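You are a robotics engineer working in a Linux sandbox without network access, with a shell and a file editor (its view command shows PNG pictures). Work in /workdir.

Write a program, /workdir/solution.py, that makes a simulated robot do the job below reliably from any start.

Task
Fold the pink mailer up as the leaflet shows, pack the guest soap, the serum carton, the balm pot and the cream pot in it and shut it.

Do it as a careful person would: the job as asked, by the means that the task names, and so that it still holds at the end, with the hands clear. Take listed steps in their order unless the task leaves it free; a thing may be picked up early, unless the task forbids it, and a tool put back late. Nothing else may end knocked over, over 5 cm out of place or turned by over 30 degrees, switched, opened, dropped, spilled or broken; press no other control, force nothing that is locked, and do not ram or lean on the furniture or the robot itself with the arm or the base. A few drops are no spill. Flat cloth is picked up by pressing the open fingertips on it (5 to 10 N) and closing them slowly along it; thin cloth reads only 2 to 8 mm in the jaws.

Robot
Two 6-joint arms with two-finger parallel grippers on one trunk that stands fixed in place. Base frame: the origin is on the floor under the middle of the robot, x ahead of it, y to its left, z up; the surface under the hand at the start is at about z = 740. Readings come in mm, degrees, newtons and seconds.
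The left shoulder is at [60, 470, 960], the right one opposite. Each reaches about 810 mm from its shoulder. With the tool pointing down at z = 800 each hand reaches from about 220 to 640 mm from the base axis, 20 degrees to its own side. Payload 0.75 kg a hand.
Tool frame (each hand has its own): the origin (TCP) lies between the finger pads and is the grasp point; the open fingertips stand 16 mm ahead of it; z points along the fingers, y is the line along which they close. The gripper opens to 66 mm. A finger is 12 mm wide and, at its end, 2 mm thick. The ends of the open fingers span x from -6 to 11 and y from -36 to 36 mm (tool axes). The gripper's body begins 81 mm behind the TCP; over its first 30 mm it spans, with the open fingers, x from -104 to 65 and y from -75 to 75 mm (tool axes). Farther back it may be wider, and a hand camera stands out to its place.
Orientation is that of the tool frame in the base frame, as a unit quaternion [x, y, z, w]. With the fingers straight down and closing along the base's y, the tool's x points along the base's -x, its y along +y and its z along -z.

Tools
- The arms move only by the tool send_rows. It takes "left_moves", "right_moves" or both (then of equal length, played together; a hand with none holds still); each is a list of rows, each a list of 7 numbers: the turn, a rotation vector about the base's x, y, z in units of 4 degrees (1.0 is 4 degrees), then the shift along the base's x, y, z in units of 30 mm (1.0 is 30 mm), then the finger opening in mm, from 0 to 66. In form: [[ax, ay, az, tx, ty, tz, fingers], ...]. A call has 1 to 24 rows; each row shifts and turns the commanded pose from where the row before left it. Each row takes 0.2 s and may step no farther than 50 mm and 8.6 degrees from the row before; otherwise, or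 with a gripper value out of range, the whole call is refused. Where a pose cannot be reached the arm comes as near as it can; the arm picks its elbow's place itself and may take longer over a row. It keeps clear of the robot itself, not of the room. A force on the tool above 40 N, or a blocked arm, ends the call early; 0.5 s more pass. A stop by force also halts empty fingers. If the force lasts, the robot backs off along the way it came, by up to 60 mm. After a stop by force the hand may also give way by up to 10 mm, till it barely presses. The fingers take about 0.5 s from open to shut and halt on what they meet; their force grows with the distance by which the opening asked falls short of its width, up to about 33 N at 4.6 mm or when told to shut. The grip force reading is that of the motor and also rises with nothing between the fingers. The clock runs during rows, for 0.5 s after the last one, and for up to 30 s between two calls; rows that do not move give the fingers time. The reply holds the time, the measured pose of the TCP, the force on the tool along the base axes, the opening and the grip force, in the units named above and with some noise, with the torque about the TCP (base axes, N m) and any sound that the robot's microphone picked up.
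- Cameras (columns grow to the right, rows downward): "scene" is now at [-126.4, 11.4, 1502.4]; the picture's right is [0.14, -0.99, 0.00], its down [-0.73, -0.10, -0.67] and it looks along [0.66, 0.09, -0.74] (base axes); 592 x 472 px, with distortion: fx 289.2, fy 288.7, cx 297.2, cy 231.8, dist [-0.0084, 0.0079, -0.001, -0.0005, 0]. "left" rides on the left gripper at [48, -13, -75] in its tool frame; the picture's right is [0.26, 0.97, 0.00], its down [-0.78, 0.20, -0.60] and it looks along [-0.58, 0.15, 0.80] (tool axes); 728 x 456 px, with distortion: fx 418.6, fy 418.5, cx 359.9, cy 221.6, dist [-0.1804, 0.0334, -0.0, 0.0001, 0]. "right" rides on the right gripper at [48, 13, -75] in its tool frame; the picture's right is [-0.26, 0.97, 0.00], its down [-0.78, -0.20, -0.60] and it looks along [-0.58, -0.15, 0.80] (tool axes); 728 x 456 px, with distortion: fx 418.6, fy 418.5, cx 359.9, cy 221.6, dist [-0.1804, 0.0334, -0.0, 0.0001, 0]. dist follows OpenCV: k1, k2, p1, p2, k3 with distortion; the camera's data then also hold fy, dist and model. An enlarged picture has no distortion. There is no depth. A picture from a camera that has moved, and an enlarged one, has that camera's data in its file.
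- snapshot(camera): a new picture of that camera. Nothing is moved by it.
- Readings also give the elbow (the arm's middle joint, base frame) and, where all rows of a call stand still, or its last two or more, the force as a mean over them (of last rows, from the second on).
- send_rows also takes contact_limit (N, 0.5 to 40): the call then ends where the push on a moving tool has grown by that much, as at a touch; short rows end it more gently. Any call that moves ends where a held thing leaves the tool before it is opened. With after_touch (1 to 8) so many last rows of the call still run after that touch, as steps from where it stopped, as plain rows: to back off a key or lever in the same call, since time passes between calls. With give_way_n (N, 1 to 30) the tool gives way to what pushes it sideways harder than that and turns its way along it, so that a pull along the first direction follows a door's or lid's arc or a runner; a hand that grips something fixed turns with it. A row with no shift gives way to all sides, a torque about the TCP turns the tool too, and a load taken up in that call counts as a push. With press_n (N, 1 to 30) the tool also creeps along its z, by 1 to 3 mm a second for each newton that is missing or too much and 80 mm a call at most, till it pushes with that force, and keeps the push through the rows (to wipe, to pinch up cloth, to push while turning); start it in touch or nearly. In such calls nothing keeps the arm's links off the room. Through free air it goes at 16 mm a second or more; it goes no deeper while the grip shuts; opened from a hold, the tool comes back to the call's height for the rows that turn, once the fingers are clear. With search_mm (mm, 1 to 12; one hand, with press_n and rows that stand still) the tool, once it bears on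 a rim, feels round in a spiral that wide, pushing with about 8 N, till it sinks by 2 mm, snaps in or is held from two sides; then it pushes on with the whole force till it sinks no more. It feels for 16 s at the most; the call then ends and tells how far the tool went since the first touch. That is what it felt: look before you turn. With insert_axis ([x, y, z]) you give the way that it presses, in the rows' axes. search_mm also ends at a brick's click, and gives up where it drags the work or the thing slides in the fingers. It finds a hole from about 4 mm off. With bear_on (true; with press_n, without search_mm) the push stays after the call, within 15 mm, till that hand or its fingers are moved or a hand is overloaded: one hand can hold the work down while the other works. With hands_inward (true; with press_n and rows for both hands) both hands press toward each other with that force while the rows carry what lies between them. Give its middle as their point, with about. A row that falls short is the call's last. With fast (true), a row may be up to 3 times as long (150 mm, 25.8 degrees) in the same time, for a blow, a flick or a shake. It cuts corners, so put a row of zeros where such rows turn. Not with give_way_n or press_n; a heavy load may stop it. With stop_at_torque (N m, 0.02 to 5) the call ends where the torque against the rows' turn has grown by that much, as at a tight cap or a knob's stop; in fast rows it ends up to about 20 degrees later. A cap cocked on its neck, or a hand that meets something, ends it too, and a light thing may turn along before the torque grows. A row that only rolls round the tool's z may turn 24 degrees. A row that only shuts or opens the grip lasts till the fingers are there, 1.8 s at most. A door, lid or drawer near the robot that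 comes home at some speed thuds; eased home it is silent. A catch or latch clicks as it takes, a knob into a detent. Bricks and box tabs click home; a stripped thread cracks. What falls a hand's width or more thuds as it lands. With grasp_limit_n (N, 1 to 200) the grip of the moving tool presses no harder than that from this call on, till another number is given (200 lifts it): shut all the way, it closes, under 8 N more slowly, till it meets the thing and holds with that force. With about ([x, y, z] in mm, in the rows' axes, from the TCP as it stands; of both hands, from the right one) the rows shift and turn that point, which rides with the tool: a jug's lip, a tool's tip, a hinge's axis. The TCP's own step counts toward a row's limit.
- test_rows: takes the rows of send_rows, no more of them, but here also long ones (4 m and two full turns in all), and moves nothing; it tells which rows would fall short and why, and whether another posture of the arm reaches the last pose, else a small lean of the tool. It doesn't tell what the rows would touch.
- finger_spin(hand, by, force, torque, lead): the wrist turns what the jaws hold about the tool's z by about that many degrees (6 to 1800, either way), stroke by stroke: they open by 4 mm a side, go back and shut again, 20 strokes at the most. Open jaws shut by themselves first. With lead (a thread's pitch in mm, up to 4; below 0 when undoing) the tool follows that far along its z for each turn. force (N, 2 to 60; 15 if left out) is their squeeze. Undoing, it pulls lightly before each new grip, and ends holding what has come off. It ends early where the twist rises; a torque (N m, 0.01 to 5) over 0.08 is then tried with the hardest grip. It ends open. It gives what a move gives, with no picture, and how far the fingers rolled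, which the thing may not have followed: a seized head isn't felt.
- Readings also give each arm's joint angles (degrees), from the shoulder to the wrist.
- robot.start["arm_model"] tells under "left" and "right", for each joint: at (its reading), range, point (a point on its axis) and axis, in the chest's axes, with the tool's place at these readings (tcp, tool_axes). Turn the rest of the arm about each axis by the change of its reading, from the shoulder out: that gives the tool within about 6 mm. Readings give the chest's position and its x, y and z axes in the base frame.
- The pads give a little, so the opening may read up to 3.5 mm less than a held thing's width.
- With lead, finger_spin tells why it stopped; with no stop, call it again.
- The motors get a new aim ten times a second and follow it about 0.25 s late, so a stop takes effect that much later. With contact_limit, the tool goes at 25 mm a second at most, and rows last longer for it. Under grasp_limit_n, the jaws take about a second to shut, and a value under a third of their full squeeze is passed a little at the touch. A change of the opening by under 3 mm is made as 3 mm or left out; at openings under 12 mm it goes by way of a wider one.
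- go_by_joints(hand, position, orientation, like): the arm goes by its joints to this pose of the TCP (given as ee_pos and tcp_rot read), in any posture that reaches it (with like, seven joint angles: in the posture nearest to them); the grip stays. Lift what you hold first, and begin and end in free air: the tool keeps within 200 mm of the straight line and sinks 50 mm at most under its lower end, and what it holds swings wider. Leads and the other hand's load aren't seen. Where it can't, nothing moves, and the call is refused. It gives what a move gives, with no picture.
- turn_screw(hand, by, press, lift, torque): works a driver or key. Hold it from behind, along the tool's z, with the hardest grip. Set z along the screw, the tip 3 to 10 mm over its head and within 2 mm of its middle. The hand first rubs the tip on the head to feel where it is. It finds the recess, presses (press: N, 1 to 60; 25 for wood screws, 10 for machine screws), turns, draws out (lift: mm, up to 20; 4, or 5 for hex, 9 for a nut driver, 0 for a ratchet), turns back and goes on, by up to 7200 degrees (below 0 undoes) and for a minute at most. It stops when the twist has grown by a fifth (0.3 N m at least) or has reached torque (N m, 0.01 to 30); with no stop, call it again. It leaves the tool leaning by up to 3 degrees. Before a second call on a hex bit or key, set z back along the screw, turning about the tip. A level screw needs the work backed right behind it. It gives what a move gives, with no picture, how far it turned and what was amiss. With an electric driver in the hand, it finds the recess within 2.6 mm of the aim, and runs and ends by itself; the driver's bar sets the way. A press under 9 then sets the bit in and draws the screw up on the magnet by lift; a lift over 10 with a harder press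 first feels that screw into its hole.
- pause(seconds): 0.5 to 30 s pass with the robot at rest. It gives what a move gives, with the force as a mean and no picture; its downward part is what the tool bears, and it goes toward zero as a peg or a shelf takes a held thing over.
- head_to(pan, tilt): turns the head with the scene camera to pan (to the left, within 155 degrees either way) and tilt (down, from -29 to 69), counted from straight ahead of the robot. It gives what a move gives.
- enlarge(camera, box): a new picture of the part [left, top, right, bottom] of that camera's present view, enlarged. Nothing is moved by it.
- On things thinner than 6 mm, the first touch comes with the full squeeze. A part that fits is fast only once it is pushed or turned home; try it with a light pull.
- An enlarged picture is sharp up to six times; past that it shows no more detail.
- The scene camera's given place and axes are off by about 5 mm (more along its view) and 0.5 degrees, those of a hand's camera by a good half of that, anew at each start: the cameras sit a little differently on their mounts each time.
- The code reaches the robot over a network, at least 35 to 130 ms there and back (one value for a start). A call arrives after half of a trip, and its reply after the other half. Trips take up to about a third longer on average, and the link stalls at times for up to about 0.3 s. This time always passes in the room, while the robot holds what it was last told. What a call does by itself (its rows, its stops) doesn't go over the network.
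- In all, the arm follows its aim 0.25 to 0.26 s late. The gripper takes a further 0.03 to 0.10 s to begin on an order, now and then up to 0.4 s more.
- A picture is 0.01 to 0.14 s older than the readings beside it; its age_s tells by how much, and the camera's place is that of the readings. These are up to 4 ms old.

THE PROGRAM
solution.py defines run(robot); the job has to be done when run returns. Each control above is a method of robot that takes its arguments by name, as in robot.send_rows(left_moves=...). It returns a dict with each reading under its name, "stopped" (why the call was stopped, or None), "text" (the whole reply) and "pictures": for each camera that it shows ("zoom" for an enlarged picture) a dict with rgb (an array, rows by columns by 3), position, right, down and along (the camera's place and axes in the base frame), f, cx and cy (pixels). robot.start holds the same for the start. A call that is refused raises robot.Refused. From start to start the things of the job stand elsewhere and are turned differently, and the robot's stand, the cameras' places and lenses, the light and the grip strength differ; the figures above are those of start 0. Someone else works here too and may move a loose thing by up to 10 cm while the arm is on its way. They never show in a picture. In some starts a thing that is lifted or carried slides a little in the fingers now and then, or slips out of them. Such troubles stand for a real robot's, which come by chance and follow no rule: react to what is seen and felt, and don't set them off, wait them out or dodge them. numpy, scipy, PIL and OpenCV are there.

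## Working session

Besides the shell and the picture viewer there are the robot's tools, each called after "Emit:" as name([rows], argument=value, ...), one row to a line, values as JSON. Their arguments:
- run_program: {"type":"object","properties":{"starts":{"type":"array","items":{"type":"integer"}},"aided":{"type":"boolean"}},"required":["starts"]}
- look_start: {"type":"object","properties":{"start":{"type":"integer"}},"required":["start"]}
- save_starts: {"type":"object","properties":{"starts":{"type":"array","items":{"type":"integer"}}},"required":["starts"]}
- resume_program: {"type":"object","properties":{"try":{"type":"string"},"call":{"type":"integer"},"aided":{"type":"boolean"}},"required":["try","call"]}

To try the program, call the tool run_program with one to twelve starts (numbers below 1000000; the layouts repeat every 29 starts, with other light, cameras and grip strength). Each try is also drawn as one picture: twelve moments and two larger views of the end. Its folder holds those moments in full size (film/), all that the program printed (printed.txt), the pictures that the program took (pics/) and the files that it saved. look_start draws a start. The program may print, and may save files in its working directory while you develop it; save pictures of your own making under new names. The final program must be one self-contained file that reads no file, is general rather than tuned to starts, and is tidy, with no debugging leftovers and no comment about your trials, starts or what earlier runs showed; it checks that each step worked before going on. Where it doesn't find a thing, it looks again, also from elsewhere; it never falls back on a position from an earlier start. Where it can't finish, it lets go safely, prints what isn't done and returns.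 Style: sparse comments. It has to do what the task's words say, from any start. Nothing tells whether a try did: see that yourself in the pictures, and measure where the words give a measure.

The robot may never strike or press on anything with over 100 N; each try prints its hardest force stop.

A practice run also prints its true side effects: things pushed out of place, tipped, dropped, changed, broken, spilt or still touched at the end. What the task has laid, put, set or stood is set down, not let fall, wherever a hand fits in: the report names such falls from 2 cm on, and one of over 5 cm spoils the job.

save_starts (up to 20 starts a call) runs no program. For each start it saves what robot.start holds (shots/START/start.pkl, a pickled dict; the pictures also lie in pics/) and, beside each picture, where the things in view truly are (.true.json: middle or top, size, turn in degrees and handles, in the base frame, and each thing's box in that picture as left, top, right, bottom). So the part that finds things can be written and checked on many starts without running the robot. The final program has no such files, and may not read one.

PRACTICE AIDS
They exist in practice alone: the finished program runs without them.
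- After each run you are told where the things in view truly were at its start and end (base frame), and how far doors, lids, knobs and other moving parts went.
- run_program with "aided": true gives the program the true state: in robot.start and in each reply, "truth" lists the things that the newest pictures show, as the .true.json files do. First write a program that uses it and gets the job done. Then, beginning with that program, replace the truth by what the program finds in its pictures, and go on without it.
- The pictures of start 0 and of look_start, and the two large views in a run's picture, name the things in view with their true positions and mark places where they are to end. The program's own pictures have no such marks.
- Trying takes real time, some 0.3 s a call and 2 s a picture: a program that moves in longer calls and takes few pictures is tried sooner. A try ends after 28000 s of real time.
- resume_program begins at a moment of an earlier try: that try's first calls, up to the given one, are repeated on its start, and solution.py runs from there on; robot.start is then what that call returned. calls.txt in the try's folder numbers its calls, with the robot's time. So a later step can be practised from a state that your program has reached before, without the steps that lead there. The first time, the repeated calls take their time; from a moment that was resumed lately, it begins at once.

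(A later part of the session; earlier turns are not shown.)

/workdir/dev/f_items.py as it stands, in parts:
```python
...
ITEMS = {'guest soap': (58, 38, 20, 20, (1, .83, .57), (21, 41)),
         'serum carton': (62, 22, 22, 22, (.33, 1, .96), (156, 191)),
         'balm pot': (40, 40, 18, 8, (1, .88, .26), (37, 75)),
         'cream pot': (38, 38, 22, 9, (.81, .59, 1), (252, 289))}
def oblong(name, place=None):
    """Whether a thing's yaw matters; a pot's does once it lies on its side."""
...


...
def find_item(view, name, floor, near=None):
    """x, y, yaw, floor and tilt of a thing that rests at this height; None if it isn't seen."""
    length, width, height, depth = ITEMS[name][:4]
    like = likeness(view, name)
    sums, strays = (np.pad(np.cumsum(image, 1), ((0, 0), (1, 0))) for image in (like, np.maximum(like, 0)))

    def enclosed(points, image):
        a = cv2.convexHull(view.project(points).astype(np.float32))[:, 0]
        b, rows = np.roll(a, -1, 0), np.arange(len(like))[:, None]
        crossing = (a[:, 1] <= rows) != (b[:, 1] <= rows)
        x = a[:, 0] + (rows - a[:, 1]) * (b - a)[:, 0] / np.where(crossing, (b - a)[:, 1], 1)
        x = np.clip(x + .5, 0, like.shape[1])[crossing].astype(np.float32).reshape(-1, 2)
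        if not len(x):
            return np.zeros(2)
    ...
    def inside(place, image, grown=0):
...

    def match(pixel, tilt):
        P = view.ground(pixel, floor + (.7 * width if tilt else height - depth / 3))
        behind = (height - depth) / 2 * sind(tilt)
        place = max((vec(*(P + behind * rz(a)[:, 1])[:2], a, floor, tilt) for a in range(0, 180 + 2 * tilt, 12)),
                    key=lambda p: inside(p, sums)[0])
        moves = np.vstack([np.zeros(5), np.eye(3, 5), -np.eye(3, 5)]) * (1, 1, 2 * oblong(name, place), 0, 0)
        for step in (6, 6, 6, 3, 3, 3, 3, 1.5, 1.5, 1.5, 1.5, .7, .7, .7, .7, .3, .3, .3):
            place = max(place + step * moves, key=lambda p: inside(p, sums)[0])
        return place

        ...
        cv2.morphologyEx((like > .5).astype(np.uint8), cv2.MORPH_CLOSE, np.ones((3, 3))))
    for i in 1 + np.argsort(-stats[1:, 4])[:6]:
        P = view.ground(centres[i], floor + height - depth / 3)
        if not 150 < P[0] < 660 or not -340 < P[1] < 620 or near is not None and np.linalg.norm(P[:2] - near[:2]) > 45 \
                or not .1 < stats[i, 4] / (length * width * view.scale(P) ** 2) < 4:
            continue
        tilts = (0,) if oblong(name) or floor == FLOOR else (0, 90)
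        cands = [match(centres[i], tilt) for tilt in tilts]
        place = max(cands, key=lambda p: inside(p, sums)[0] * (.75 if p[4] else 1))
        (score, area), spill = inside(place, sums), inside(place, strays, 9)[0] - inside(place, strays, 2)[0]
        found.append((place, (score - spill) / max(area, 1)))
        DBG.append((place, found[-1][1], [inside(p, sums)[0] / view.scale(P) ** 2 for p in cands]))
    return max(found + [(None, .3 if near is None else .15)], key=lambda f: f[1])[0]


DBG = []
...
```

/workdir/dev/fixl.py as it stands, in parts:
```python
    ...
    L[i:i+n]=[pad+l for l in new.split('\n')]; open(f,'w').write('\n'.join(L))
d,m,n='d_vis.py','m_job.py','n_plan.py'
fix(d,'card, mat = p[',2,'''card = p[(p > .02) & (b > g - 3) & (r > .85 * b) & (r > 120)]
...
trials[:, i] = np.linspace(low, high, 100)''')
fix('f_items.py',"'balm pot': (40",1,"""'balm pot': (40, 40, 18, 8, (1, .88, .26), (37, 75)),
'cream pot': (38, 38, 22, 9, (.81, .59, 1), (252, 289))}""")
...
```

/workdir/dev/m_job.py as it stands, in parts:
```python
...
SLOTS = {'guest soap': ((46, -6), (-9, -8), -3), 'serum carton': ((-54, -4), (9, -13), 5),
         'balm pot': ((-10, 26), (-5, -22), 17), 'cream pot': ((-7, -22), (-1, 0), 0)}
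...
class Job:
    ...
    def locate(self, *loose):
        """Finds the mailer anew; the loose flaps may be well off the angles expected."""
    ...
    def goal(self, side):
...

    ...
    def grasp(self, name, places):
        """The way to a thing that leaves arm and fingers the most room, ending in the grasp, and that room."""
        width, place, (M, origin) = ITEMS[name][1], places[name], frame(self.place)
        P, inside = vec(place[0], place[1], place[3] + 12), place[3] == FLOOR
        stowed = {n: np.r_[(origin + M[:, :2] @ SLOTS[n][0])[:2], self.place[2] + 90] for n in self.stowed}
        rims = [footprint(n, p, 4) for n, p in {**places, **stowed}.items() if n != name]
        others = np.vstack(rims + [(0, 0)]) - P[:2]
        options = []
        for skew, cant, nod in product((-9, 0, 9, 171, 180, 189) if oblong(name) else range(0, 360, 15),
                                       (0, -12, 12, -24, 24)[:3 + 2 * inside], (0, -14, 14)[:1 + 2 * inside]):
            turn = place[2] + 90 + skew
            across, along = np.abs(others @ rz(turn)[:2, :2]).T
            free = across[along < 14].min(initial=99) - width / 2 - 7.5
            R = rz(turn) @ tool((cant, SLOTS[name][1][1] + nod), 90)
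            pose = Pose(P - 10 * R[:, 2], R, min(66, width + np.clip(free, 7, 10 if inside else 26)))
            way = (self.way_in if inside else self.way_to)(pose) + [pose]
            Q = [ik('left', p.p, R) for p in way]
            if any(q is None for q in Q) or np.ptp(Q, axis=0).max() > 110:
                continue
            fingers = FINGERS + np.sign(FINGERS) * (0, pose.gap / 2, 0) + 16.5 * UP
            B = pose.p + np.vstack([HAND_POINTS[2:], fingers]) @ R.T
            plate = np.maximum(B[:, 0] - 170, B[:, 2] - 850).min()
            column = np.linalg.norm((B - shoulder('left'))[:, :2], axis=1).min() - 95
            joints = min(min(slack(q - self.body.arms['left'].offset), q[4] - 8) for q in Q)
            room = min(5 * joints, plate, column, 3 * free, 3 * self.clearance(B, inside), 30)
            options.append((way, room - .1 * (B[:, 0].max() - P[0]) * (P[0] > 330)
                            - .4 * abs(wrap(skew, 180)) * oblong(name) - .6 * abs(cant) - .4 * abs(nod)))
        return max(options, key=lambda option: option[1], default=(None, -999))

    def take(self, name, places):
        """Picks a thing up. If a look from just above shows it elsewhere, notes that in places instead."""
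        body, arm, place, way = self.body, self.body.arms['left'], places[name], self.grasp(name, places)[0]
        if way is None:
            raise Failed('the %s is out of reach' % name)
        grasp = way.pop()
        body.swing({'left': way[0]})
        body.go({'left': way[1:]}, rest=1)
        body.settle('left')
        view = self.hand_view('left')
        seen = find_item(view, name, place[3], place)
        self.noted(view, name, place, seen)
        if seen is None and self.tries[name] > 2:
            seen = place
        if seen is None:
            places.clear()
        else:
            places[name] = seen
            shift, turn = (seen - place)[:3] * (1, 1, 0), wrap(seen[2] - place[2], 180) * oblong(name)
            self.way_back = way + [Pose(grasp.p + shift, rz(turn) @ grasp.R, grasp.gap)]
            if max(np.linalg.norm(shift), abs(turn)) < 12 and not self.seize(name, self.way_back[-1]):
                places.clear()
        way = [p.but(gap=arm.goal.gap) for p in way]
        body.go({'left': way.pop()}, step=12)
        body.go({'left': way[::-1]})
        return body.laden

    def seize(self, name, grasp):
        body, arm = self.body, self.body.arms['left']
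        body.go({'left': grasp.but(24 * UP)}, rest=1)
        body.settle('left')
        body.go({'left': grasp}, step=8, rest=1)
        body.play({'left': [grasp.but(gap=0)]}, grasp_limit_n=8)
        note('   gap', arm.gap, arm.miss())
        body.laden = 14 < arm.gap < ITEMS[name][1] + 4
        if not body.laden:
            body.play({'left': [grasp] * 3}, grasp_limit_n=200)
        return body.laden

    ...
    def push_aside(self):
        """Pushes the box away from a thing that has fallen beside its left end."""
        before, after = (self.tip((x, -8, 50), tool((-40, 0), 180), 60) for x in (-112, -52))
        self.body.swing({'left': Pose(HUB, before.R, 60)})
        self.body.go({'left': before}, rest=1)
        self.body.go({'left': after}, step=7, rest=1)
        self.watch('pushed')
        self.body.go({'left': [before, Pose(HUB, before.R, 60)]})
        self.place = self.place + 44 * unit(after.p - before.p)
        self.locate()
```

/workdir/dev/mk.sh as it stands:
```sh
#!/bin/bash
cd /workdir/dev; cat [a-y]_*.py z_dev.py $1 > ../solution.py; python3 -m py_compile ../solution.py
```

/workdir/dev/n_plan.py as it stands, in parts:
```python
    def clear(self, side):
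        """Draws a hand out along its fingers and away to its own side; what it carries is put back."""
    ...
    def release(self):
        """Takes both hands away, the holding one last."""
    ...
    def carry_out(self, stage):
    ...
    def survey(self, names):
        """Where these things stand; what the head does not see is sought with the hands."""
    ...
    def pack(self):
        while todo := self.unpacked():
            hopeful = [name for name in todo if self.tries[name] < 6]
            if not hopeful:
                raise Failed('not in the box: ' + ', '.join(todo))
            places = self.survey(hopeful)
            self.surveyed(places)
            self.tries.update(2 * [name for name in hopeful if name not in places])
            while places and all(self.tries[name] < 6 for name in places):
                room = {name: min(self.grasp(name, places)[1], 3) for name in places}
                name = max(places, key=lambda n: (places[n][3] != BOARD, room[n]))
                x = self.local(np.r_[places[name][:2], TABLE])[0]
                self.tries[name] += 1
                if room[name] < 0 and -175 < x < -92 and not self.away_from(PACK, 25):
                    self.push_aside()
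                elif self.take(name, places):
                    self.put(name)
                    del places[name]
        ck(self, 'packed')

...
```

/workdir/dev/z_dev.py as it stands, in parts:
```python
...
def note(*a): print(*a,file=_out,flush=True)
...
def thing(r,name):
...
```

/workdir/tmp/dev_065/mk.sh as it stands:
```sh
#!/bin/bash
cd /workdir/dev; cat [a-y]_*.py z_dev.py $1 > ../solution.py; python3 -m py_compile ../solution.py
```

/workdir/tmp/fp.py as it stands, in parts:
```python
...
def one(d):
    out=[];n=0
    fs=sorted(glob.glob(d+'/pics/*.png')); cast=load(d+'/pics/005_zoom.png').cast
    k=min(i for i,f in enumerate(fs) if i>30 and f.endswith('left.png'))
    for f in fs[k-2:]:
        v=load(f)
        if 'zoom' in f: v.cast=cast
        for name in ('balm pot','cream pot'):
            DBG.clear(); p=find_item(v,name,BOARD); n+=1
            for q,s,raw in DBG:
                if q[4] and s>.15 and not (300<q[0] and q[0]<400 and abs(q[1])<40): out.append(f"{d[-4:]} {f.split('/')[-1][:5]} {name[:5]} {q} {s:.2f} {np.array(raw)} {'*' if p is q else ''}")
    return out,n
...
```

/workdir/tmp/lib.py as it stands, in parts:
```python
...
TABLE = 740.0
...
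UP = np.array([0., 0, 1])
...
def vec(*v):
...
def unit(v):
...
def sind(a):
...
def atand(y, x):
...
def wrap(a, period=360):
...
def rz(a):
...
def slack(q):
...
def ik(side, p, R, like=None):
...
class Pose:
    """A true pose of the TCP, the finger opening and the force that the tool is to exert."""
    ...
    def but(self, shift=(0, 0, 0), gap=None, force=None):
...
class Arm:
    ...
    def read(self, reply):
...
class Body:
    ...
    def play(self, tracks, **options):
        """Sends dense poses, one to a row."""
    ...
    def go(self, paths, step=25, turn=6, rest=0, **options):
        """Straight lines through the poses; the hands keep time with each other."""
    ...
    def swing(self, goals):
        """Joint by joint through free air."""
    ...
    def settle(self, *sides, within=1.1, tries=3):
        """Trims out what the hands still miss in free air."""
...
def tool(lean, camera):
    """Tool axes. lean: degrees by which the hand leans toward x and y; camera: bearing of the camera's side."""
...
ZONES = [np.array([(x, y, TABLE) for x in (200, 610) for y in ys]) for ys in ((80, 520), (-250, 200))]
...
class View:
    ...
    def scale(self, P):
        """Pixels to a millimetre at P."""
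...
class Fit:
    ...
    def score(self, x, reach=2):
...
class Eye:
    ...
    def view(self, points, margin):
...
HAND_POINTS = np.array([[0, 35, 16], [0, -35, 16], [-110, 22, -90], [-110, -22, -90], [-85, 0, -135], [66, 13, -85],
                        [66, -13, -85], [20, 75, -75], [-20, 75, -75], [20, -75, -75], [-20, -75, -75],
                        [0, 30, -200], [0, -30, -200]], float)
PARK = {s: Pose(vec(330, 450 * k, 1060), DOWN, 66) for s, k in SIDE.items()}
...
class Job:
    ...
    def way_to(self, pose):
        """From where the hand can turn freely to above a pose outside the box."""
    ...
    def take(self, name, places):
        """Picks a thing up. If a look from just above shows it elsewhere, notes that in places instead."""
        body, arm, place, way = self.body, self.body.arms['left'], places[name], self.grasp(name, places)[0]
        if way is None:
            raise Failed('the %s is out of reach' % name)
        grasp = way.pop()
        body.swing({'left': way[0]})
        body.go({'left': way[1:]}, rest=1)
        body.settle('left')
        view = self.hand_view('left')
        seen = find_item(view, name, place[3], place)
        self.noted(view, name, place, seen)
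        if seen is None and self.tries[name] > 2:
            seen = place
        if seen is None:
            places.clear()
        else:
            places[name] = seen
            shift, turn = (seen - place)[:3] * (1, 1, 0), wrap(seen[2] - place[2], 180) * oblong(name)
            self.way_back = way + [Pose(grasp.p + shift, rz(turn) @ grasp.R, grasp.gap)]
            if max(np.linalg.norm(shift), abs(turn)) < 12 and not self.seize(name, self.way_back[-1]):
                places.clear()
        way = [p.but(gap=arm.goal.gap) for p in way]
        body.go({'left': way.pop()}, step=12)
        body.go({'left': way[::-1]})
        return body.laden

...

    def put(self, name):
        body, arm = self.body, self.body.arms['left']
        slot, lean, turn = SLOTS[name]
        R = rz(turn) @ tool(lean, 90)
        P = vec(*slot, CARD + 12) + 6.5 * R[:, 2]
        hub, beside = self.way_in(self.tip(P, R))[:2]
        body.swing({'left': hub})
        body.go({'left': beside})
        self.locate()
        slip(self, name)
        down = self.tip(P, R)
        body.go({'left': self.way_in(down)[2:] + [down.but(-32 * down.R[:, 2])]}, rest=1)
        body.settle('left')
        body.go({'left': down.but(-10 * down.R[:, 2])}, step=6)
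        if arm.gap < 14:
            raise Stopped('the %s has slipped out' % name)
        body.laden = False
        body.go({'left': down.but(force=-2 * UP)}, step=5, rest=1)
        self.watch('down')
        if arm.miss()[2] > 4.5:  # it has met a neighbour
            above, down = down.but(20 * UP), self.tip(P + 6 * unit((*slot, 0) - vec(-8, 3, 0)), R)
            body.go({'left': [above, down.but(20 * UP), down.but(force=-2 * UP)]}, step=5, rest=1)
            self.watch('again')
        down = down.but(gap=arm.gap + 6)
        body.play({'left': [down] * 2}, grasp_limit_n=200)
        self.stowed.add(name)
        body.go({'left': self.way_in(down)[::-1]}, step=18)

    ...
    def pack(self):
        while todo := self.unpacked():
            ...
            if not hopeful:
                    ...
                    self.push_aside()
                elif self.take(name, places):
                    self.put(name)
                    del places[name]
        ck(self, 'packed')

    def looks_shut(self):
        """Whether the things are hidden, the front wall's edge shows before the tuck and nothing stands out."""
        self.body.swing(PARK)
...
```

```bash
cd /workdir/dev; cat > ed.py <<'E'
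def sub(f,*pairs):
    s=open(f).read()
    for a,b in zip(pairs[::2],pairs[1::2]):
        assert s.count(a)==1,(f,a,s.count(a))
        s=s.replace(a,b)
    open(f,'w').write(s)
E
python3 - <<'E'
from ed import sub
sub('f_items.py','''    sums, strays = (np.pad(np.cumsum(image, 1), ((0, 0), (1, 0))) for image in (like, np.maximum(like, 0)))
''','''    sums, strays, pure = (np.pad(np.cumsum(image, 1), ((0, 0), (1, 0)))
                          for image in (like, np.maximum(like, 0), np.clip(3 * like - 1.7, -1, 1)))
''','''        behind = (height - depth) / 2 * sind(tilt)
''','''        behind, image = ((height - depth) / 2, pure) if tilt else (0, sums)
''','''                    key=lambda p: inside(p, sums)[0])
''','''                    key=lambda p: inside(p, image)[0])
''','''place = max(place + step * moves, key=lambda p: inside(p, sums)[0])''','''place = max(place + step * moves, key=lambda p: inside(p, image)[0])''',
'''key=lambda p: inside(p, sums)[0] * (.75 if p[4] else 1))''','''key=lambda p: inside(p, sums)[0])''',
'''[inside(p, sums)[0] / view.scale(P) ** 2 for p in cands]))''','''[inside(p, im)[0] / view.scale(P) ** 2 for im in (sums, pure) for p in cands] + [inside(p, sums)[1] / view.scale(P) ** 2 for p in cands]))''')
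sub('m_job.py','''        options = []
        for skew, cant, nod in product((-9, 0, 9, 171, 180, 189) if oblong(name) else range(0, 360, 15),''','''        options, keyed, lean = [], oblong(name, place), 0 if place[4] else SLOTS[name][1][1]
        for skew, cant, nod in product((-9, 0, 9, 171, 180, 189) if keyed else range(0, 360, 15),''',
'turn = place[2] + 90 + skew','turn = place[2] + 90 + place[4] + skew',
'tool((cant, SLOTS[name][1][1] + nod), 90)','tool((cant, lean + nod), 90)',
'abs(wrap(skew, 180)) * oblong(name)','abs(wrap(skew, 180)) * keyed',
'''            places.clear()
        else:
            places[name] = seen
            shift, turn = (seen - place)[:3] * (1, 1, 0), wrap(seen[2] - place[2], 180) * oblong(name)
''','''            places.clear()
        elif seen[4] != place[4]:
            places[name] = seen
        elif seen[4] and self.tries[name] < 5:
            self.set_upright(name, seen)
            places.clear()
        else:
            places[name] = seen
            shift, turn = (seen - place)[:3] * (1, 1, 0), wrap(seen[2] - place[2], 180) * oblong(name, seen)
''','''    def seize(self, name, grasp):''','''    def set_upright(self, name, place):
        """Tips a pot that lies on its side back onto its bottom."""
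        width, height = ITEMS[name][1:3]
        R, over = self.goal('left').R, rz(place[2])[:, 1]
        rim = vec(*place[:2], place[3] + width) - (height / 2 + 6) * over - 16.5 * R[:, 2]
        above, *push = (Pose(rim + d * over + z * UP, R) for d, z in ((-10, 10), (-10, -13), (10, -4), (24, -4)))
        self.body.go({'left': above}, rest=2)
        self.body.settle('left')
        self.body.go({'left': push}, step=4, rest=2)

    def seize(self, name, grasp):''','''        self.place = self.place + 44 * unit(after.p - before.p)
        self.locate()
''','''        self.place = self.place + 44 * unit(after.p - before.p)
        self.locate()

''')
sub('n_plan.py','if self.tries[name] < 6]','if self.tries[name] < 8]','all(self.tries[name] < 6 for','all(self.tries[name] < 8 for')
E
cat > e7.py <<'E'

def tell(t): return None if not t else f"{np.round(t['centre']).astype(int).tolist()}y{t['yaw']:.0f}t{t['tilt']}"
def tip_over(job,name,yaw,where=None):
    body,arm=job.body,job.body.arms['left']
    body.swing(PARK); job.eye.view(ZONES[0],0); t=thing(LAST['r'],name)
    if not t or t['tilt']>10: note('not upright',tell(t)); return False
    C=vec(*t['centre']); floor=C[2]-ITEMS[name][2]/2
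    def best(C,nod,yaws,score):
        o=[]
        for a in yaws:
            R=rz(a)@tool((0,nod),90); p=Pose(C-9*R[:,2],R,58); q=ik('left',p.p,R); q2=ik('left',p.p+70*UP,R)
            B=p.p+HAND_POINTS[2:]@R.T
            if q is not None and q2 is not None and min(slack(q),q[4],q2[4])>10 and np.maximum(B[:,0]-170,B[:,2]-850).min()>15: o.append((score(a,q,B),p))
        return max(o,key=lambda v:v[0])[1]
    g=best(C+2*UP,-30,range(0,360,10),lambda a,q,B:-B[:,0].max()*.2+min(slack(q),30))
    D=vec(*C[:2],floor+ITEMS[name][1]/2+4) if where is None else vec(*where,TABLE+ITEMS[name][1]/2+4)
    h=best(D,48,range(0,360,10),lambda a,q,B:-abs(wrap(a-yaw)))
    body.swing({'left':g.but(90*UP)}); body.go({'left':g.but(-30*g.R[:,2])},rest=1); body.settle('left'); body.go({'left':g},step=8,rest=1)
    body.play({'left':[g.but(gap=0)]},grasp_limit_n=8); body.go({'left':g.but(90*UP,0)})
    body.swing({'left':h.but(70*UP,0)}); body.go({'left':h.but(12*UP,0)},rest=1); body.settle('left'); body.go({'left':h.but(gap=0)},step=4,rest=1)
    body.play({'left':[h]*3},grasp_limit_n=200); body.go({'left':[h.but(-40*h.R[:,2]),h.but(-40*h.R[:,2]+60*UP)]})
    u=h.R@g.R.T@UP; note('tipped',name,'yaw',round(wrap(atand(u[1],u[0])+90))); return True
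def run(robot):
    job=Job(Body(robot))
    job.carry_out(job.prepare)
    rng=np.random.default_rng(int(robot.start['left_ee_pos'][0]*10))
    def noted(self,view,name,place,seen): note(CALLS[0],' hover',None if seen is None else seen.round(),tell(thing(LAST['r'],name)),np.round(DBG[-1][2]) if DBG else '')
    Job.noted=noted
    for k in range(6):
        name=('balm pot','cream pot')[k%2]
        try:
            if not tip_over(job,name,rng.uniform(0,360)): continue
            job.tries[name]=1; places={}
            while job.tries[name]<5:
                if not places:
                    job.body.swing(PARK); DBG.clear(); places=job.survey([name]); t=thing(LAST['r'],name)
                    note(CALLS[0],' survey',places.get(name,np.zeros(0)).round(),tell(t),np.round(DBG[0][2]) if DBG else '')
                    if not places or t and t['tilt']<10 or t and t['tilt']>150: break
                job.tries[name]+=1; DBG.clear()
                if job.take(name,places): note('  SEIZED'); job.clear('left'); break
        except Failed as e: note('ERR',e); job.release()
E
./mk.sh e7.py
```

```text
(no output)
```

Emit:
run_program(starts=[2037,2044,2024], aided=true)

```text
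start 2037: the program ran to its end; ended at 355 s after 207 calls; force stops 0; side effects: none; picture: runs/110_start2037/film.png
truly, at the start (base frame, mm): pink mailer middle [313.0, -15.0, 741.0], turned -106.0 degrees; guest soap middle [340.0, 302.0, 758.0], turned 77.0 degrees; pink mailer inside top [317.0, -16.0, 743.0], turned -106.0 degrees; serum carton middle [271.0, 413.0, 759.0], turned 68.0 degrees; balm pot middle [365.0, 391.0, 757.0], turned 83.0 degrees; cream pot middle [247.0, 326.0, 759.0], turned 61.0 degrees; pink mailer left front ear middle [264.0, 119.0, 741.0], turned to -0.0 degrees (shut 90.0, open 0.0); pink mailer front wall middle [231.0, 9.0, 741.0], turned to 0.0 degrees (shut 90.0, open 0.0); pink mailer left outer wall middle [347.0, 103.0, 741.0], turned to -0.0 degrees (shut 90.0, open 0.0); pink mailer left wall top middle [356.0, 134.0, 741.0], turned to 0.0 degrees (shut 90.0, open 0.0); pink mailer left inner wall middle [365.0, 165.0, 741.0], turned to 0.0 degrees (shut 90.0, open 0.0); pink mailer left back ear middle [426.0, 72.0, 741.0], turned to 0.0 degrees (shut 90.0, open 0.0); pink mailer back wall middle [395.0, -39.0, 741.0], turned to -0.0 degrees (shut 90.0, open 0.0); sample board middle [307.0, 358.0, 744.0], turned 73.0 degrees; pink mailer right front ear middle [200.0, -102.0, 741.0], turned to -0.0 degrees (shut 90.0, open 0.0); mailer leaflet middle [591.0, 363.0, 873.0], turned -91.0 degrees
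truly, at the end (base frame, mm): pink mailer middle [379.0, -107.0, 742.0], turned -118.0 degrees; guest soap middle [340.0, 301.0, 758.0], turned 77.0 degrees; pink mailer inside top [383.0, -109.0, 743.0], turned -118.0 degrees; serum carton middle [271.0, 413.0, 759.0], turned 68.0 degrees; balm pot middle [327.0, 363.0, 757.0], turned 120.0 degrees; cream pot middle [194.0, 313.0, 767.0], turned -86.0 degrees; orange cloth middle [294.0, -473.0, 765.0], its own corners [[380.0, -448.0, 745.0], [362.0, -518.0, 745.0], [328.0, -515.0, 750.0], [233.0, -390.0, 745.0]], 26% lying open; cloth tray middle [310.0, -475.0, 752.0], turned -90.0 degrees; sample board middle [307.0, 358.0, 744.0], turned 73.0 degrees; mailer leaflet middle [591.0, 363.0, 873.0], turned -91.0 degrees; pink mailer right inner wall middle [292.0, -272.0, 742.0], turned to -0.0 degrees (shut 90.0, open 0.0); pink mailer right wall top middle [307.0, -244.0, 742.0], turned to 0.4 degrees (shut 90.0, open 0.0); pink mailer right back ear middle [400.0, -248.0, 742.0], turned to 0.0 degrees (shut 90.0, open 0.0); pink mailer right lid wing middle [481.0, -278.0, 742.0], turned to 0.0 degrees (shut 90.0, open 0.0); pink mailer right outer wall middle [322.0, -215.0, 742.0], turned to -0.0 degrees (shut 90.0, open 0.0); pink mailer right front ear middle [251.0, -169.0, 742.0], turned to 0.0 degrees (shut 90.0, open 0.0)
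truly, parts that move: pink mailer left front ear turns from 90 (shut) to 0 (open) degrees: -0 at the start, -0 to -0 on the way, 0 at the end; pink mailer front wall turns from 90 (shut) to 0 (open) degrees: 0 at the start, 0 to 0 on the way, 0 at the end; pink mailer left outer wall turns from 90 (shut) to 0 (open) degrees: -0 at the start, -0 to -0 on the way, 0 at the end; pink mailer left wall top turns from 90 (shut) to 0 (open) degrees: 0 at the start, 0 to 0.3 on the way, 0.3 at the end; pink mailer left inner wall turns from 90 (shut) to 0 (open) degrees: 0 at the start, 0 to 0 on the way, 0 at the end; pink mailer left back ear turns from 90 (shut) to 0 (open) degrees: 0 at the start, 0 to 0 on the way, 0 at the end; pink mailer back wall turns from 90 (shut) to 0 (open) degrees: -0 at the start, -0 to -0 on the way, 0 at the end; pink mailer right front ear turns from 90 (shut) to 0 (open) degrees: -0 at the start, -0 to -0 on the way, 0 at the end

start 2044: the program ran to its end; ended at 267 s after 150 calls; force stops 0; side effects: none; picture: runs/110_start2044/film.png
truly, at the start (base frame, mm): pink mailer middle [331.0, -92.0, 741.0], turned -65.0 degrees; guest soap middle [404.0, 449.0, 758.0], turned -139.0 degrees; pink mailer inside top [335.0, -90.0, 743.0], turned -65.0 degrees; serum carton middle [393.0, 319.0, 759.0], turned -148.0 degrees; balm pot middle [331.0, 392.0, 757.0], turned -133.0 degrees; cream pot middle [464.0, 374.0, 759.0], turned -155.0 degrees; pink mailer left outer wall middle [279.0, 19.0, 741.0], turned to -0.0 degrees (shut 90.0, open 0.0); pink mailer left wall top middle [266.0, 48.0, 741.0], turned to 0.0 degrees (shut 90.0, open 0.0); pink mailer left inner wall middle [252.0, 77.0, 741.0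], turned to 0.0 degrees (shut 90.0, open 0.0); pink mailer left back ear middle [359.0, 47.0, 741.0], turned to 0.0 degrees (shut 90.0, open 0.0); pink mailer left front ear middle [206.0, -23.0, 741.0], turned to -0.0 degrees (shut 90.0, open 0.0); pink mailer back wall middle [409.0, -56.0, 741.0], turned to -0.0 degrees (shut 90.0, open 0.0); pink mailer front wall middle [254.0, -128.0, 741.0], turned to 0.0 degrees (shut 90.0, open 0.0); pink mailer left lid wing middle [442.0, 73.0, 741.0], turned to 0.0 degrees (shut 90.0, open 0.0); sample board middle [397.0, 384.0, 744.0], turned -143.0 degrees; pink mailer lid middle [485.0, -21.0, 741.0], turned to -0.0 degrees (shut 90.0, open 0.0)
truly, at the end (base frame, mm): pink mailer middle [371.0, -104.0, 742.0], turned -114.0 degrees; guest soap middle [404.0, 449.0, 758.0], turned -139.0 degrees; pink mailer inside top [375.0, -106.0, 743.0], turned -114.0 degrees; serum carton middle [393.0, 319.0, 759.0], turned -148.0 degrees; balm pot middle [331.0, 392.0, 757.0], turned -133.0 degrees; cream pot middle [460.0, 370.0, 767.0], turned 100.0 degrees; orange cloth middle [394.0, -523.0, 765.0], its own corners [[480.0, -498.0, 745.0], [462.0, -568.0, 745.0], [428.0, -565.0, 750.0], [333.0, -440.0, 745.0]], 26% lying open; sample board middle [397.0, 384.0, 744.0], turned -143.0 degrees; cloth tray middle [410.0, -525.0, 752.0], turned -90.0 degrees; pink mailer right inner wall middle [295.0, -274.0, 742.0], turned to -0.0 degrees (shut 90.0, open 0.0); pink mailer right wall top middle [308.0, -245.0, 742.0], turned to 0.3 degrees (shut 90.0, open 0.0); pink mailer right back ear middle [401.0, -243.0, 742.0], turned to 0.0 degrees (shut 90.0, open 0.0); pink mailer right outer wall middle [321.0, -216.0, 742.0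], turned to -0.0 degrees (shut 90.0, open 0.0); pink mailer right lid wing middle [484.0, -268.0, 742.0], turned to 0.0 degrees (shut 90.0, open 0.0); pink mailer right front ear middle [247.0, -174.0, 742.0], turned to 0.0 degrees (shut 90.0, open 0.0)
truly, parts that move: pink mailer left outer wall turns from 90 (shut) to 0 (open) degrees: -0 at the start, -0 to -0 on the way, 0 at the end; pink mailer left wall top turns from 90 (shut) to 0 (open) degrees: 0 at the start, 0 to 0.3 on the way, 0.3 at the end; pink mailer left inner wall turns from 90 (shut) to 0 (open) degrees: 0 at the start, 0 to 0 on the way, 0 at the end; pink mailer left back ear turns from 90 (shut) to 0 (open) degrees: 0 at the start, 0 to 0 on the way, 0 at the end; pink mailer left front ear turns from 90 (shut) to 0 (open) degrees: -0 at the start, -0 to -0 on the way, 0 at the end; pink mailer back wall turns from 90 (shut) to 0 (open) degrees: -0 at the start, -0 to -0 on the way, -0 at the end; pink mailer front wall turns from 90 (shut) to 0 (open) degrees: 0 at the start, 0 to 0 on the way, 0 at the end; pink mailer left lid wing turns from 90 (shut) to 0 (open) degrees: 0 at the start, 0 to 0 on the way, 0 at the end

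start 2024: the program ran to its end; ended at 332 s after 185 calls; force stops 0; side effects: none; picture: runs/110_start2024/film.png
truly, at the start (base frame, mm): pink mailer middle [351.0, -99.0, 741.0], turned -110.0 degrees; guest soap middle [292.0, 348.0, 758.0], turned -12.0 degrees; pink mailer inside top [354.0, -100.0, 743.0], turned -110.0 degrees; serum carton middle [402.0, 419.0, 759.0], turned -21.0 degrees; balm pot middle [382.0, 324.0, 757.0], turned -6.0 degrees; cream pot middle [315.0, 441.0, 759.0], turned -28.0 degrees; pink mailer left front ear middle [311.0, 38.0, 741.0], turned to -0.0 degrees (shut 90.0, open 0.0); pink mailer front wall middle [271.0, -69.0, 741.0], turned to 0.0 degrees (shut 90.0, open 0.0); pink mailer left outer wall middle [393.0, 16.0, 741.0], turned to -0.0 degrees (shut 90.0, open 0.0); pink mailer left wall top middle [404.0, 47.0, 741.0], turned to 0.0 degrees (shut 90.0, open 0.0); pink mailer left inner wall middle [415.0, 77.0, 741.0], turned to 0.0 degrees (shut 90.0, open 0.0); pink mailer left back ear middle [469.0, -20.0, 741.0], turned to 0.0 degrees (shut 90.0, open 0.0); pink mailer right front ear middle [232.0, -177.0, 741.0], turned to -0.0 degrees (shut 90.0, open 0.0); pink mailer back wall middle [431.0, -128.0, 741.0], turned to -0.0 degrees (shut 90.0, open 0.0); sample board middle [348.0, 382.0, 744.0], turned -16.0 degrees; pink mailer right outer wall middle [308.0, -213.0, 741.0], turned to -0.0 degrees (shut 90.0, open 0.0)
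truly, at the end (base frame, mm): pink mailer middle [399.0, -115.0, 742.0], turned -117.0 degrees; guest soap middle [292.0, 348.0, 758.0], turned -12.0 degrees; pink mailer inside top [402.0, -117.0, 743.0], turned -117.0 degrees; serum carton middle [402.0, 419.0, 759.0], turned -21.0 degrees; balm pot middle [383.0, 390.0, 757.0], turned 78.0 degrees; cream pot middle [320.0, 435.0, 767.0], turned -150.0 degrees; orange cloth middle [344.0, -523.0, 765.0], its own corners [[430.0, -498.0, 745.0], [412.0, -568.0, 745.0], [378.0, -565.0, 750.0], [283.0, -440.0, 745.0]], 26% lying open; cloth tray middle [360.0, -525.0, 752.0], turned -90.0 degrees; sample board middle [348.0, 382.0, 744.0], turned -16.0 degrees; pink mailer right inner wall middle [312.0, -281.0, 742.0], turned to -0.0 degrees (shut 90.0, open 0.0); pink mailer right wall top middle [327.0, -252.0, 742.0], turned to 0.5 degrees (shut 90.0, open 0.0); pink mailer right back ear middle [420.0, -256.0, 742.0], turned to 0.0 degrees (shut 90.0, open 0.0); pink mailer right outer wall middle [342.0, -224.0, 742.0], turned to -0.0 degrees (shut 90.0, open 0.0); pink mailer right lid wing middle [502.0, -285.0, 742.0], turned to 0.0 degrees (shut 90.0, open 0.0); mailer leaflet middle [649.0, 299.0, 873.0], turned -86.0 degrees; pink mailer right front ear middle [271.0, -178.0, 742.0], turned to 0.0 degrees (shut 90.0, open 0.0)
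truly, parts that move: pink mailer left front ear turns from 90 (shut) to 0 (open) degrees: -0 at the start, -0 to -0 on the way, 0 at the end; pink mailer front wall turns from 90 (shut) to 0 (open) degrees: 0 at the start, 0 to 0 on the way, 0 at the end; pink mailer left outer wall turns from 90 (shut) to 0 (open) degrees: -0 at the start, -0 to -0 on the way, -0 at the end; pink mailer left wall top turns from 90 (shut) to 0 (open) degrees: 0 at the start, 0 to 0.3 on the way, 0.3 at the end; pink mailer left inner wall turns from 90 (shut) to 0 (open) degrees: 0 at the start, 0 to 0 on the way, 0 at the end; pink mailer left back ear turns from 90 (shut) to 0 (open) degrees: 0 at the start, 0 to 0 on the way, 0 at the end; pink mailer right front ear turns from 90 (shut) to 0 (open) degrees: -0 at the start, -0 to -0 on the way, 0 at the end; pink mailer back wall turns from 90 (shut) to 0 (open) degrees: -0 at the start, -0 to -0 on the way, -0 at the end
```

```bash
cd /workdir; for d in runs/110_start*; do echo $d; cat $d/printed.txt | tail -5; sed '1,/== cal/d' $d/out.txt | tr -s ' ' | sed 's/\.//g; s/, / /g' | cut -c1-150; done
```

```text
runs/110_start2024
tipped balm pot yaw 30
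71 survey [386 320 31 748 90] [394 322 768]y-151t90 [-191 247 -591 211 1213 351]
77 hover [393 325 29 748 90] [394 322 768]y-151t90 [ 573 760 303 736 1193 779]
85 survey [379 348 24 748 0] [381 346 757]y-95t0 [ 682 101 -91 72 1230 278]
tipped cream pot yaw 30
101 survey [316 436 31 748 90] [320 435 767]y-150t90 [ 393 522 -117 486 1206 569]
107 hover [317 439 48 748 0] [320 435 767]y-150t90 [ 684 668 259 632 1067 698]
112 hover [316 437 30 748 90] [320 435 767]y-150t90 [ 410 439 -99 390 1074 519]
117 hover [317 438 36 748 0] [320 435 767]y-150t90 [ 671 657 248 623 1069 687]
125 hover [316 437 32 748 90] [320 435 767]y-150t90 [ 326 396 -184 379 1089 444]
tipped balm pot yaw 30
145 survey [394 336 210 748 90] [393 344 768]y-151t90 [-163 296 -554 270 1221 352]
149 hover [390 346 24 748 90] [393 344 768]y-151t90 [-128 283 -531 247 1211 372]
155 survey [378 370 12 748 0] [380 368 757]y175t0 [ 516 57 -369 33 1228 279]
not upright [320 435 767]y-150t90
tipped balm pot yaw 20
173 survey [384 364 23 748 90] [388 362 768]y20t90 [ 92 468 -263 427 1229 537]
176 hover [386 366 20 748 90] [388 362 768]y20t90 [ 601 772 324 757 1193 783]
183 survey [381 393 24 748 0] [383 390 757]y78t0 [ 581 52 -395 19 1231 278]
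not upright [320 435 767]y-150t90
runs/110_start2037
tipped balm pot yaw 110
74 survey [375 384 109 748 90] [376 382 768]y110t90 [-396 229 -752 173 1252 281]
79 hover [372 385 110 748 90] [376 382 768]y110t90 [ 500 739 266 698 1208 789]
87 survey [350 375 0 748 0] [350 373 757]y121t0 [ 701 123 -118 64 1255 285]
tipped cream pot yaw 110
105 survey [255 328 108 748 90] [255 327 767]y-72t90 [ 28 309 -499 302 1230 322]
109 hover [251 328 109 748 90] [255 327 767]y-72t90 [ 143 347 -420 343 1152 355]
116 survey [229 319 108 748 90] [229 318 767]y-74t90 [ 14 321 -487 316 1241 329]
121 hover [225 319 108 748 90] [229 318 767]y-74t90 [ 625 628 200 606 1069 695]
130 survey [210 315 102 748 90] [210 314 767]y-79t90 [ 31 323 -593 314 1262 339]
136 hover [207 315 102 748 90] [210 314 767]y-79t90 [ 554 634 178 603 1078 701]
153 survey [200 313 0 740 0] [194 313 767]y-86t89 [ 297 240 -355 104 957 413]
156 hover [187 311 97 740 90] [194 313 767]y-86t89 [ 610 703 474 666 1111 771]
tipped balm pot yaw 110
177 survey [354 375 108 748 90] [355 373 768]y109t90 [-396 236 -746 185 1264 286]
181 hover [351 375 109 748 90] [355 373 768]y109t90 [ 524 750 278 717 1205 795]
189 survey [327 365 24 748 0] [327 363 757]y120t0 [ 824 593 206 227 1271 977]
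not upright [194 313 767]y-86t89
ERR left hand out of reach approached as far as the arm can: row 3 (row 3: the arm would meet the robot's body; short by 100 mm and 00 degrees)
not upright [194 313 767]y-86t89
runs/110_start2044
ERR left hand out of reach approached as far as the arm can: row 3 (row 3: the arm would meet the robot's body; short by 70 mm and 00 degrees)
tipped cream pot yaw -80
86 survey [463 370 279 748 90] [460 370 767]y100t90 [ 957 983 791 937 1119 1041]
91 hover [458 371 24 748 0] [460 370 767]y100t90 [ 399 325 -517 304 1239 349]
98 hover [462 372 280 748 90] [460 370 767]y100t90 [ 221 334 -558 315 1212 357]
107 hover [458 371 0 748 0] [460 370 767]y100t90 [ 434 338 -471 331 1235 352]
114 hover [462 372 280 748 90] [460 370 767]y100t90 [ 174 333 -556 317 1220 357]
ERR left hand out of reach approached as far as the arm can: row 3 (row 3: the arm would meet the robot's body; short by 70 mm and 00 degrees)
not upright [460 370 767]y100t90
ERR left hand out of reach approached as far as the arm can: row 3 (row 3: the arm would meet the robot's body; short by 50 mm and 00 degrees)
not upright [460 370 767]y100t90
```

```bash
cd /workdir/dev; python3 - <<'E'
from ed import sub
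s=open('m_job.py').read()
a,b=s.index('    def set_upright'),s.index('    def seize')
open('m_job.py','w').write(s[:a]+s[b:])
sub('f_items.py','place = max(cands, key=lambda p: inside(p, sums)[0])','place = max(cands, key=lambda p: inside(p, 2 * sums + pure)[0])')
sub('m_job.py','''        elif seen[4] != place[4]:
            places[name] = seen
        elif seen[4] and self.tries[name] < 5:
            self.set_upright(name, seen)
            places.clear()
''','','''wrap(seen[2] - place[2], 180) * oblong(name, seen)
''','''wrap(seen[2] - place[2], 180 + 2 * seen[4]) * oblong(name, seen)
''','''            if max(np.linalg.norm(shift), abs(turn)) < 12 and not self.seize(name, self.way_back[-1]):
''','''            as_planned = seen[4] == place[4] and max(np.linalg.norm(shift), abs(turn)) < 12
            if as_planned and not self.seize(name, self.way_back[-1]):
''','turn = place[2] + 90 + place[4] + skew','turn = place[2] + 90 - place[4] + skew',
'- .4 * abs(wrap(skew, 180)) * keyed - .6','- .4 * abs(wrap(skew, 180 + 2 * place[4])) * keyed - .6',
'''    def put(self, name):''','''    def can_right(self, name, place):
        """Whether a pot was picked up lying, in such a grip and at such a place that the hand can tilt it upright."""
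        return place[4] and self.tries[name] < 6 and place[1] > self.place[1] + 110 \\
            and self.goal('left').R[:, 0] @ rz(place[2])[:, 1] > 0

    def set_upright(self, place):
        """Sets the pot down again, tilted so far that it settles on its bottom."""
        body, R = self.body, tool((0, 48), 90)
        down = Pose(vec(*place[:2], place[3] + 21) - 3 * R[:, 2], R)
        hub, above = self.way_to(down)
        body.swing({'left': hub})
        body.go({'left': [above, down.but(10 * UP)]}, rest=1)
        body.settle('left')
        body.laden = False
        body.go({'left': down}, step=4, rest=1)
        body.play({'left': [down.but(gap=54)] * 2}, grasp_limit_n=200)
        body.go({'left': [above.but(gap=54), hub.but(gap=54)]})

    def put(self, name):''')
sub('n_plan.py','''                elif self.take(name, places):
                    self.put(name)
                    del places[name]
''','''                elif self.take(name, places):
                    place = places.pop(name)
                    if self.can_right(name, place):
                        self.set_upright(place)
                        break
                    self.put(name)
''')
sub('e7.py','''                if job.take(name,places): note('  SEIZED'); job.clear('left'); break
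''','''                if job.take(name,places):
                    place=places.pop(name)
                    if job.can_right(name,place): job.set_upright(place)
                    else: note('  SEIZED'); job.clear('left'); break
''',"-B[:,0].max()*.2+min(slack(q),30)","-abs(B[:,0].mean()-350)*.2+min(slack(q),30)",'''.min()>15:''','''.min()>30:''',
",np.round(DBG[-1][2]) if DBG else ''","",",np.round(DBG[0][2]) if DBG else ''","",
"tip_over(job,name,rng.uniform(0,360))","tip_over(job,name,y0+k*60)","    for k in range(6):","    y0=rng.uniform(0,360)\n    for k in range(6):")
E
cat [a-y]_*.py > ../tmp/lib.py; ./mk.sh e7.py; cd ..
python3 - <<'E'
s=open('/workdir/tmp/fp.py').read()
s=s.replace("if q[4] and s>.15 and not","if len(raw)==6 and s>.15 and (2*raw[1]+raw[3])>.86*(2*raw[0]+raw[2]) and not").replace("L[:40]","L[:14]")
open('/workdir/tmp/fp2.py','w').write(s)
E
python3 tmp/fp2.py
```

```text
982 143
2024 412_z balm  [368. 319.  48. 748.   0.] 0.67 [ 834.  772.  300.  357. 1237. 1105.] *
2024 415_l balm  [382. 324.  36. 748.   0.] 0.95 [1002.  911.  944.  852. 1056. 1142.] *
2024 415_l cream [320. 442.   0. 748.   0.] 0.59 [525. 480. 268. 340. 890. 700.] *
2024 437_l cream [318. 440.   0. 748.   0.] 0.85 [ 854.  840.  754.  746. 1008.  976.] *
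2024 470_z balm  [356. 171. 138. 748.  90.] 0.30 [ 124.  111. -173.  107. 1190.  293.] *
2024 494_z cream [387. 183.  24. 748.   0.] 0.31 [ 375.  338.  201.  258. 1119.  524.] *
2025 421_z balm  [449. 307.   0. 748.   0.] 0.98 [1167. 1119. 1135. 1110. 1195. 1135.] *
2025 421_z cream [357. 403.   0. 748.   0.] 0.67 [ 784.  689.  352.  388. 1174. 1029.] *
2025 449_l cream [355. 402.  36. 748.   0.] 0.86 [ 874.  837.  797.  769. 1020.  948.] *
2025 477_z balm  [374. 172. 148. 748.  90.] 0.29 [ 182.  120. -112.  114. 1183.  301.] 
2025 501_z cream [403. 187.  12. 748.   0.] 0.38 [ 430.  382.  295.  330. 1113.  524.] *
2026 421_z balm  [479. 225.   0. 748.   0.] 0.98 [1148. 1097. 1124. 1087. 1169. 1105.] *
2026 421_z cream [360. 289.   0. 748.   0.] 0.92 [1064.  949.  958.  868. 1151. 1011.] *
2026 426_l cream [360. 286.  48. 748.   0.] 0.37 [ 314.  130. -229.  105.  857.  290.] *
```

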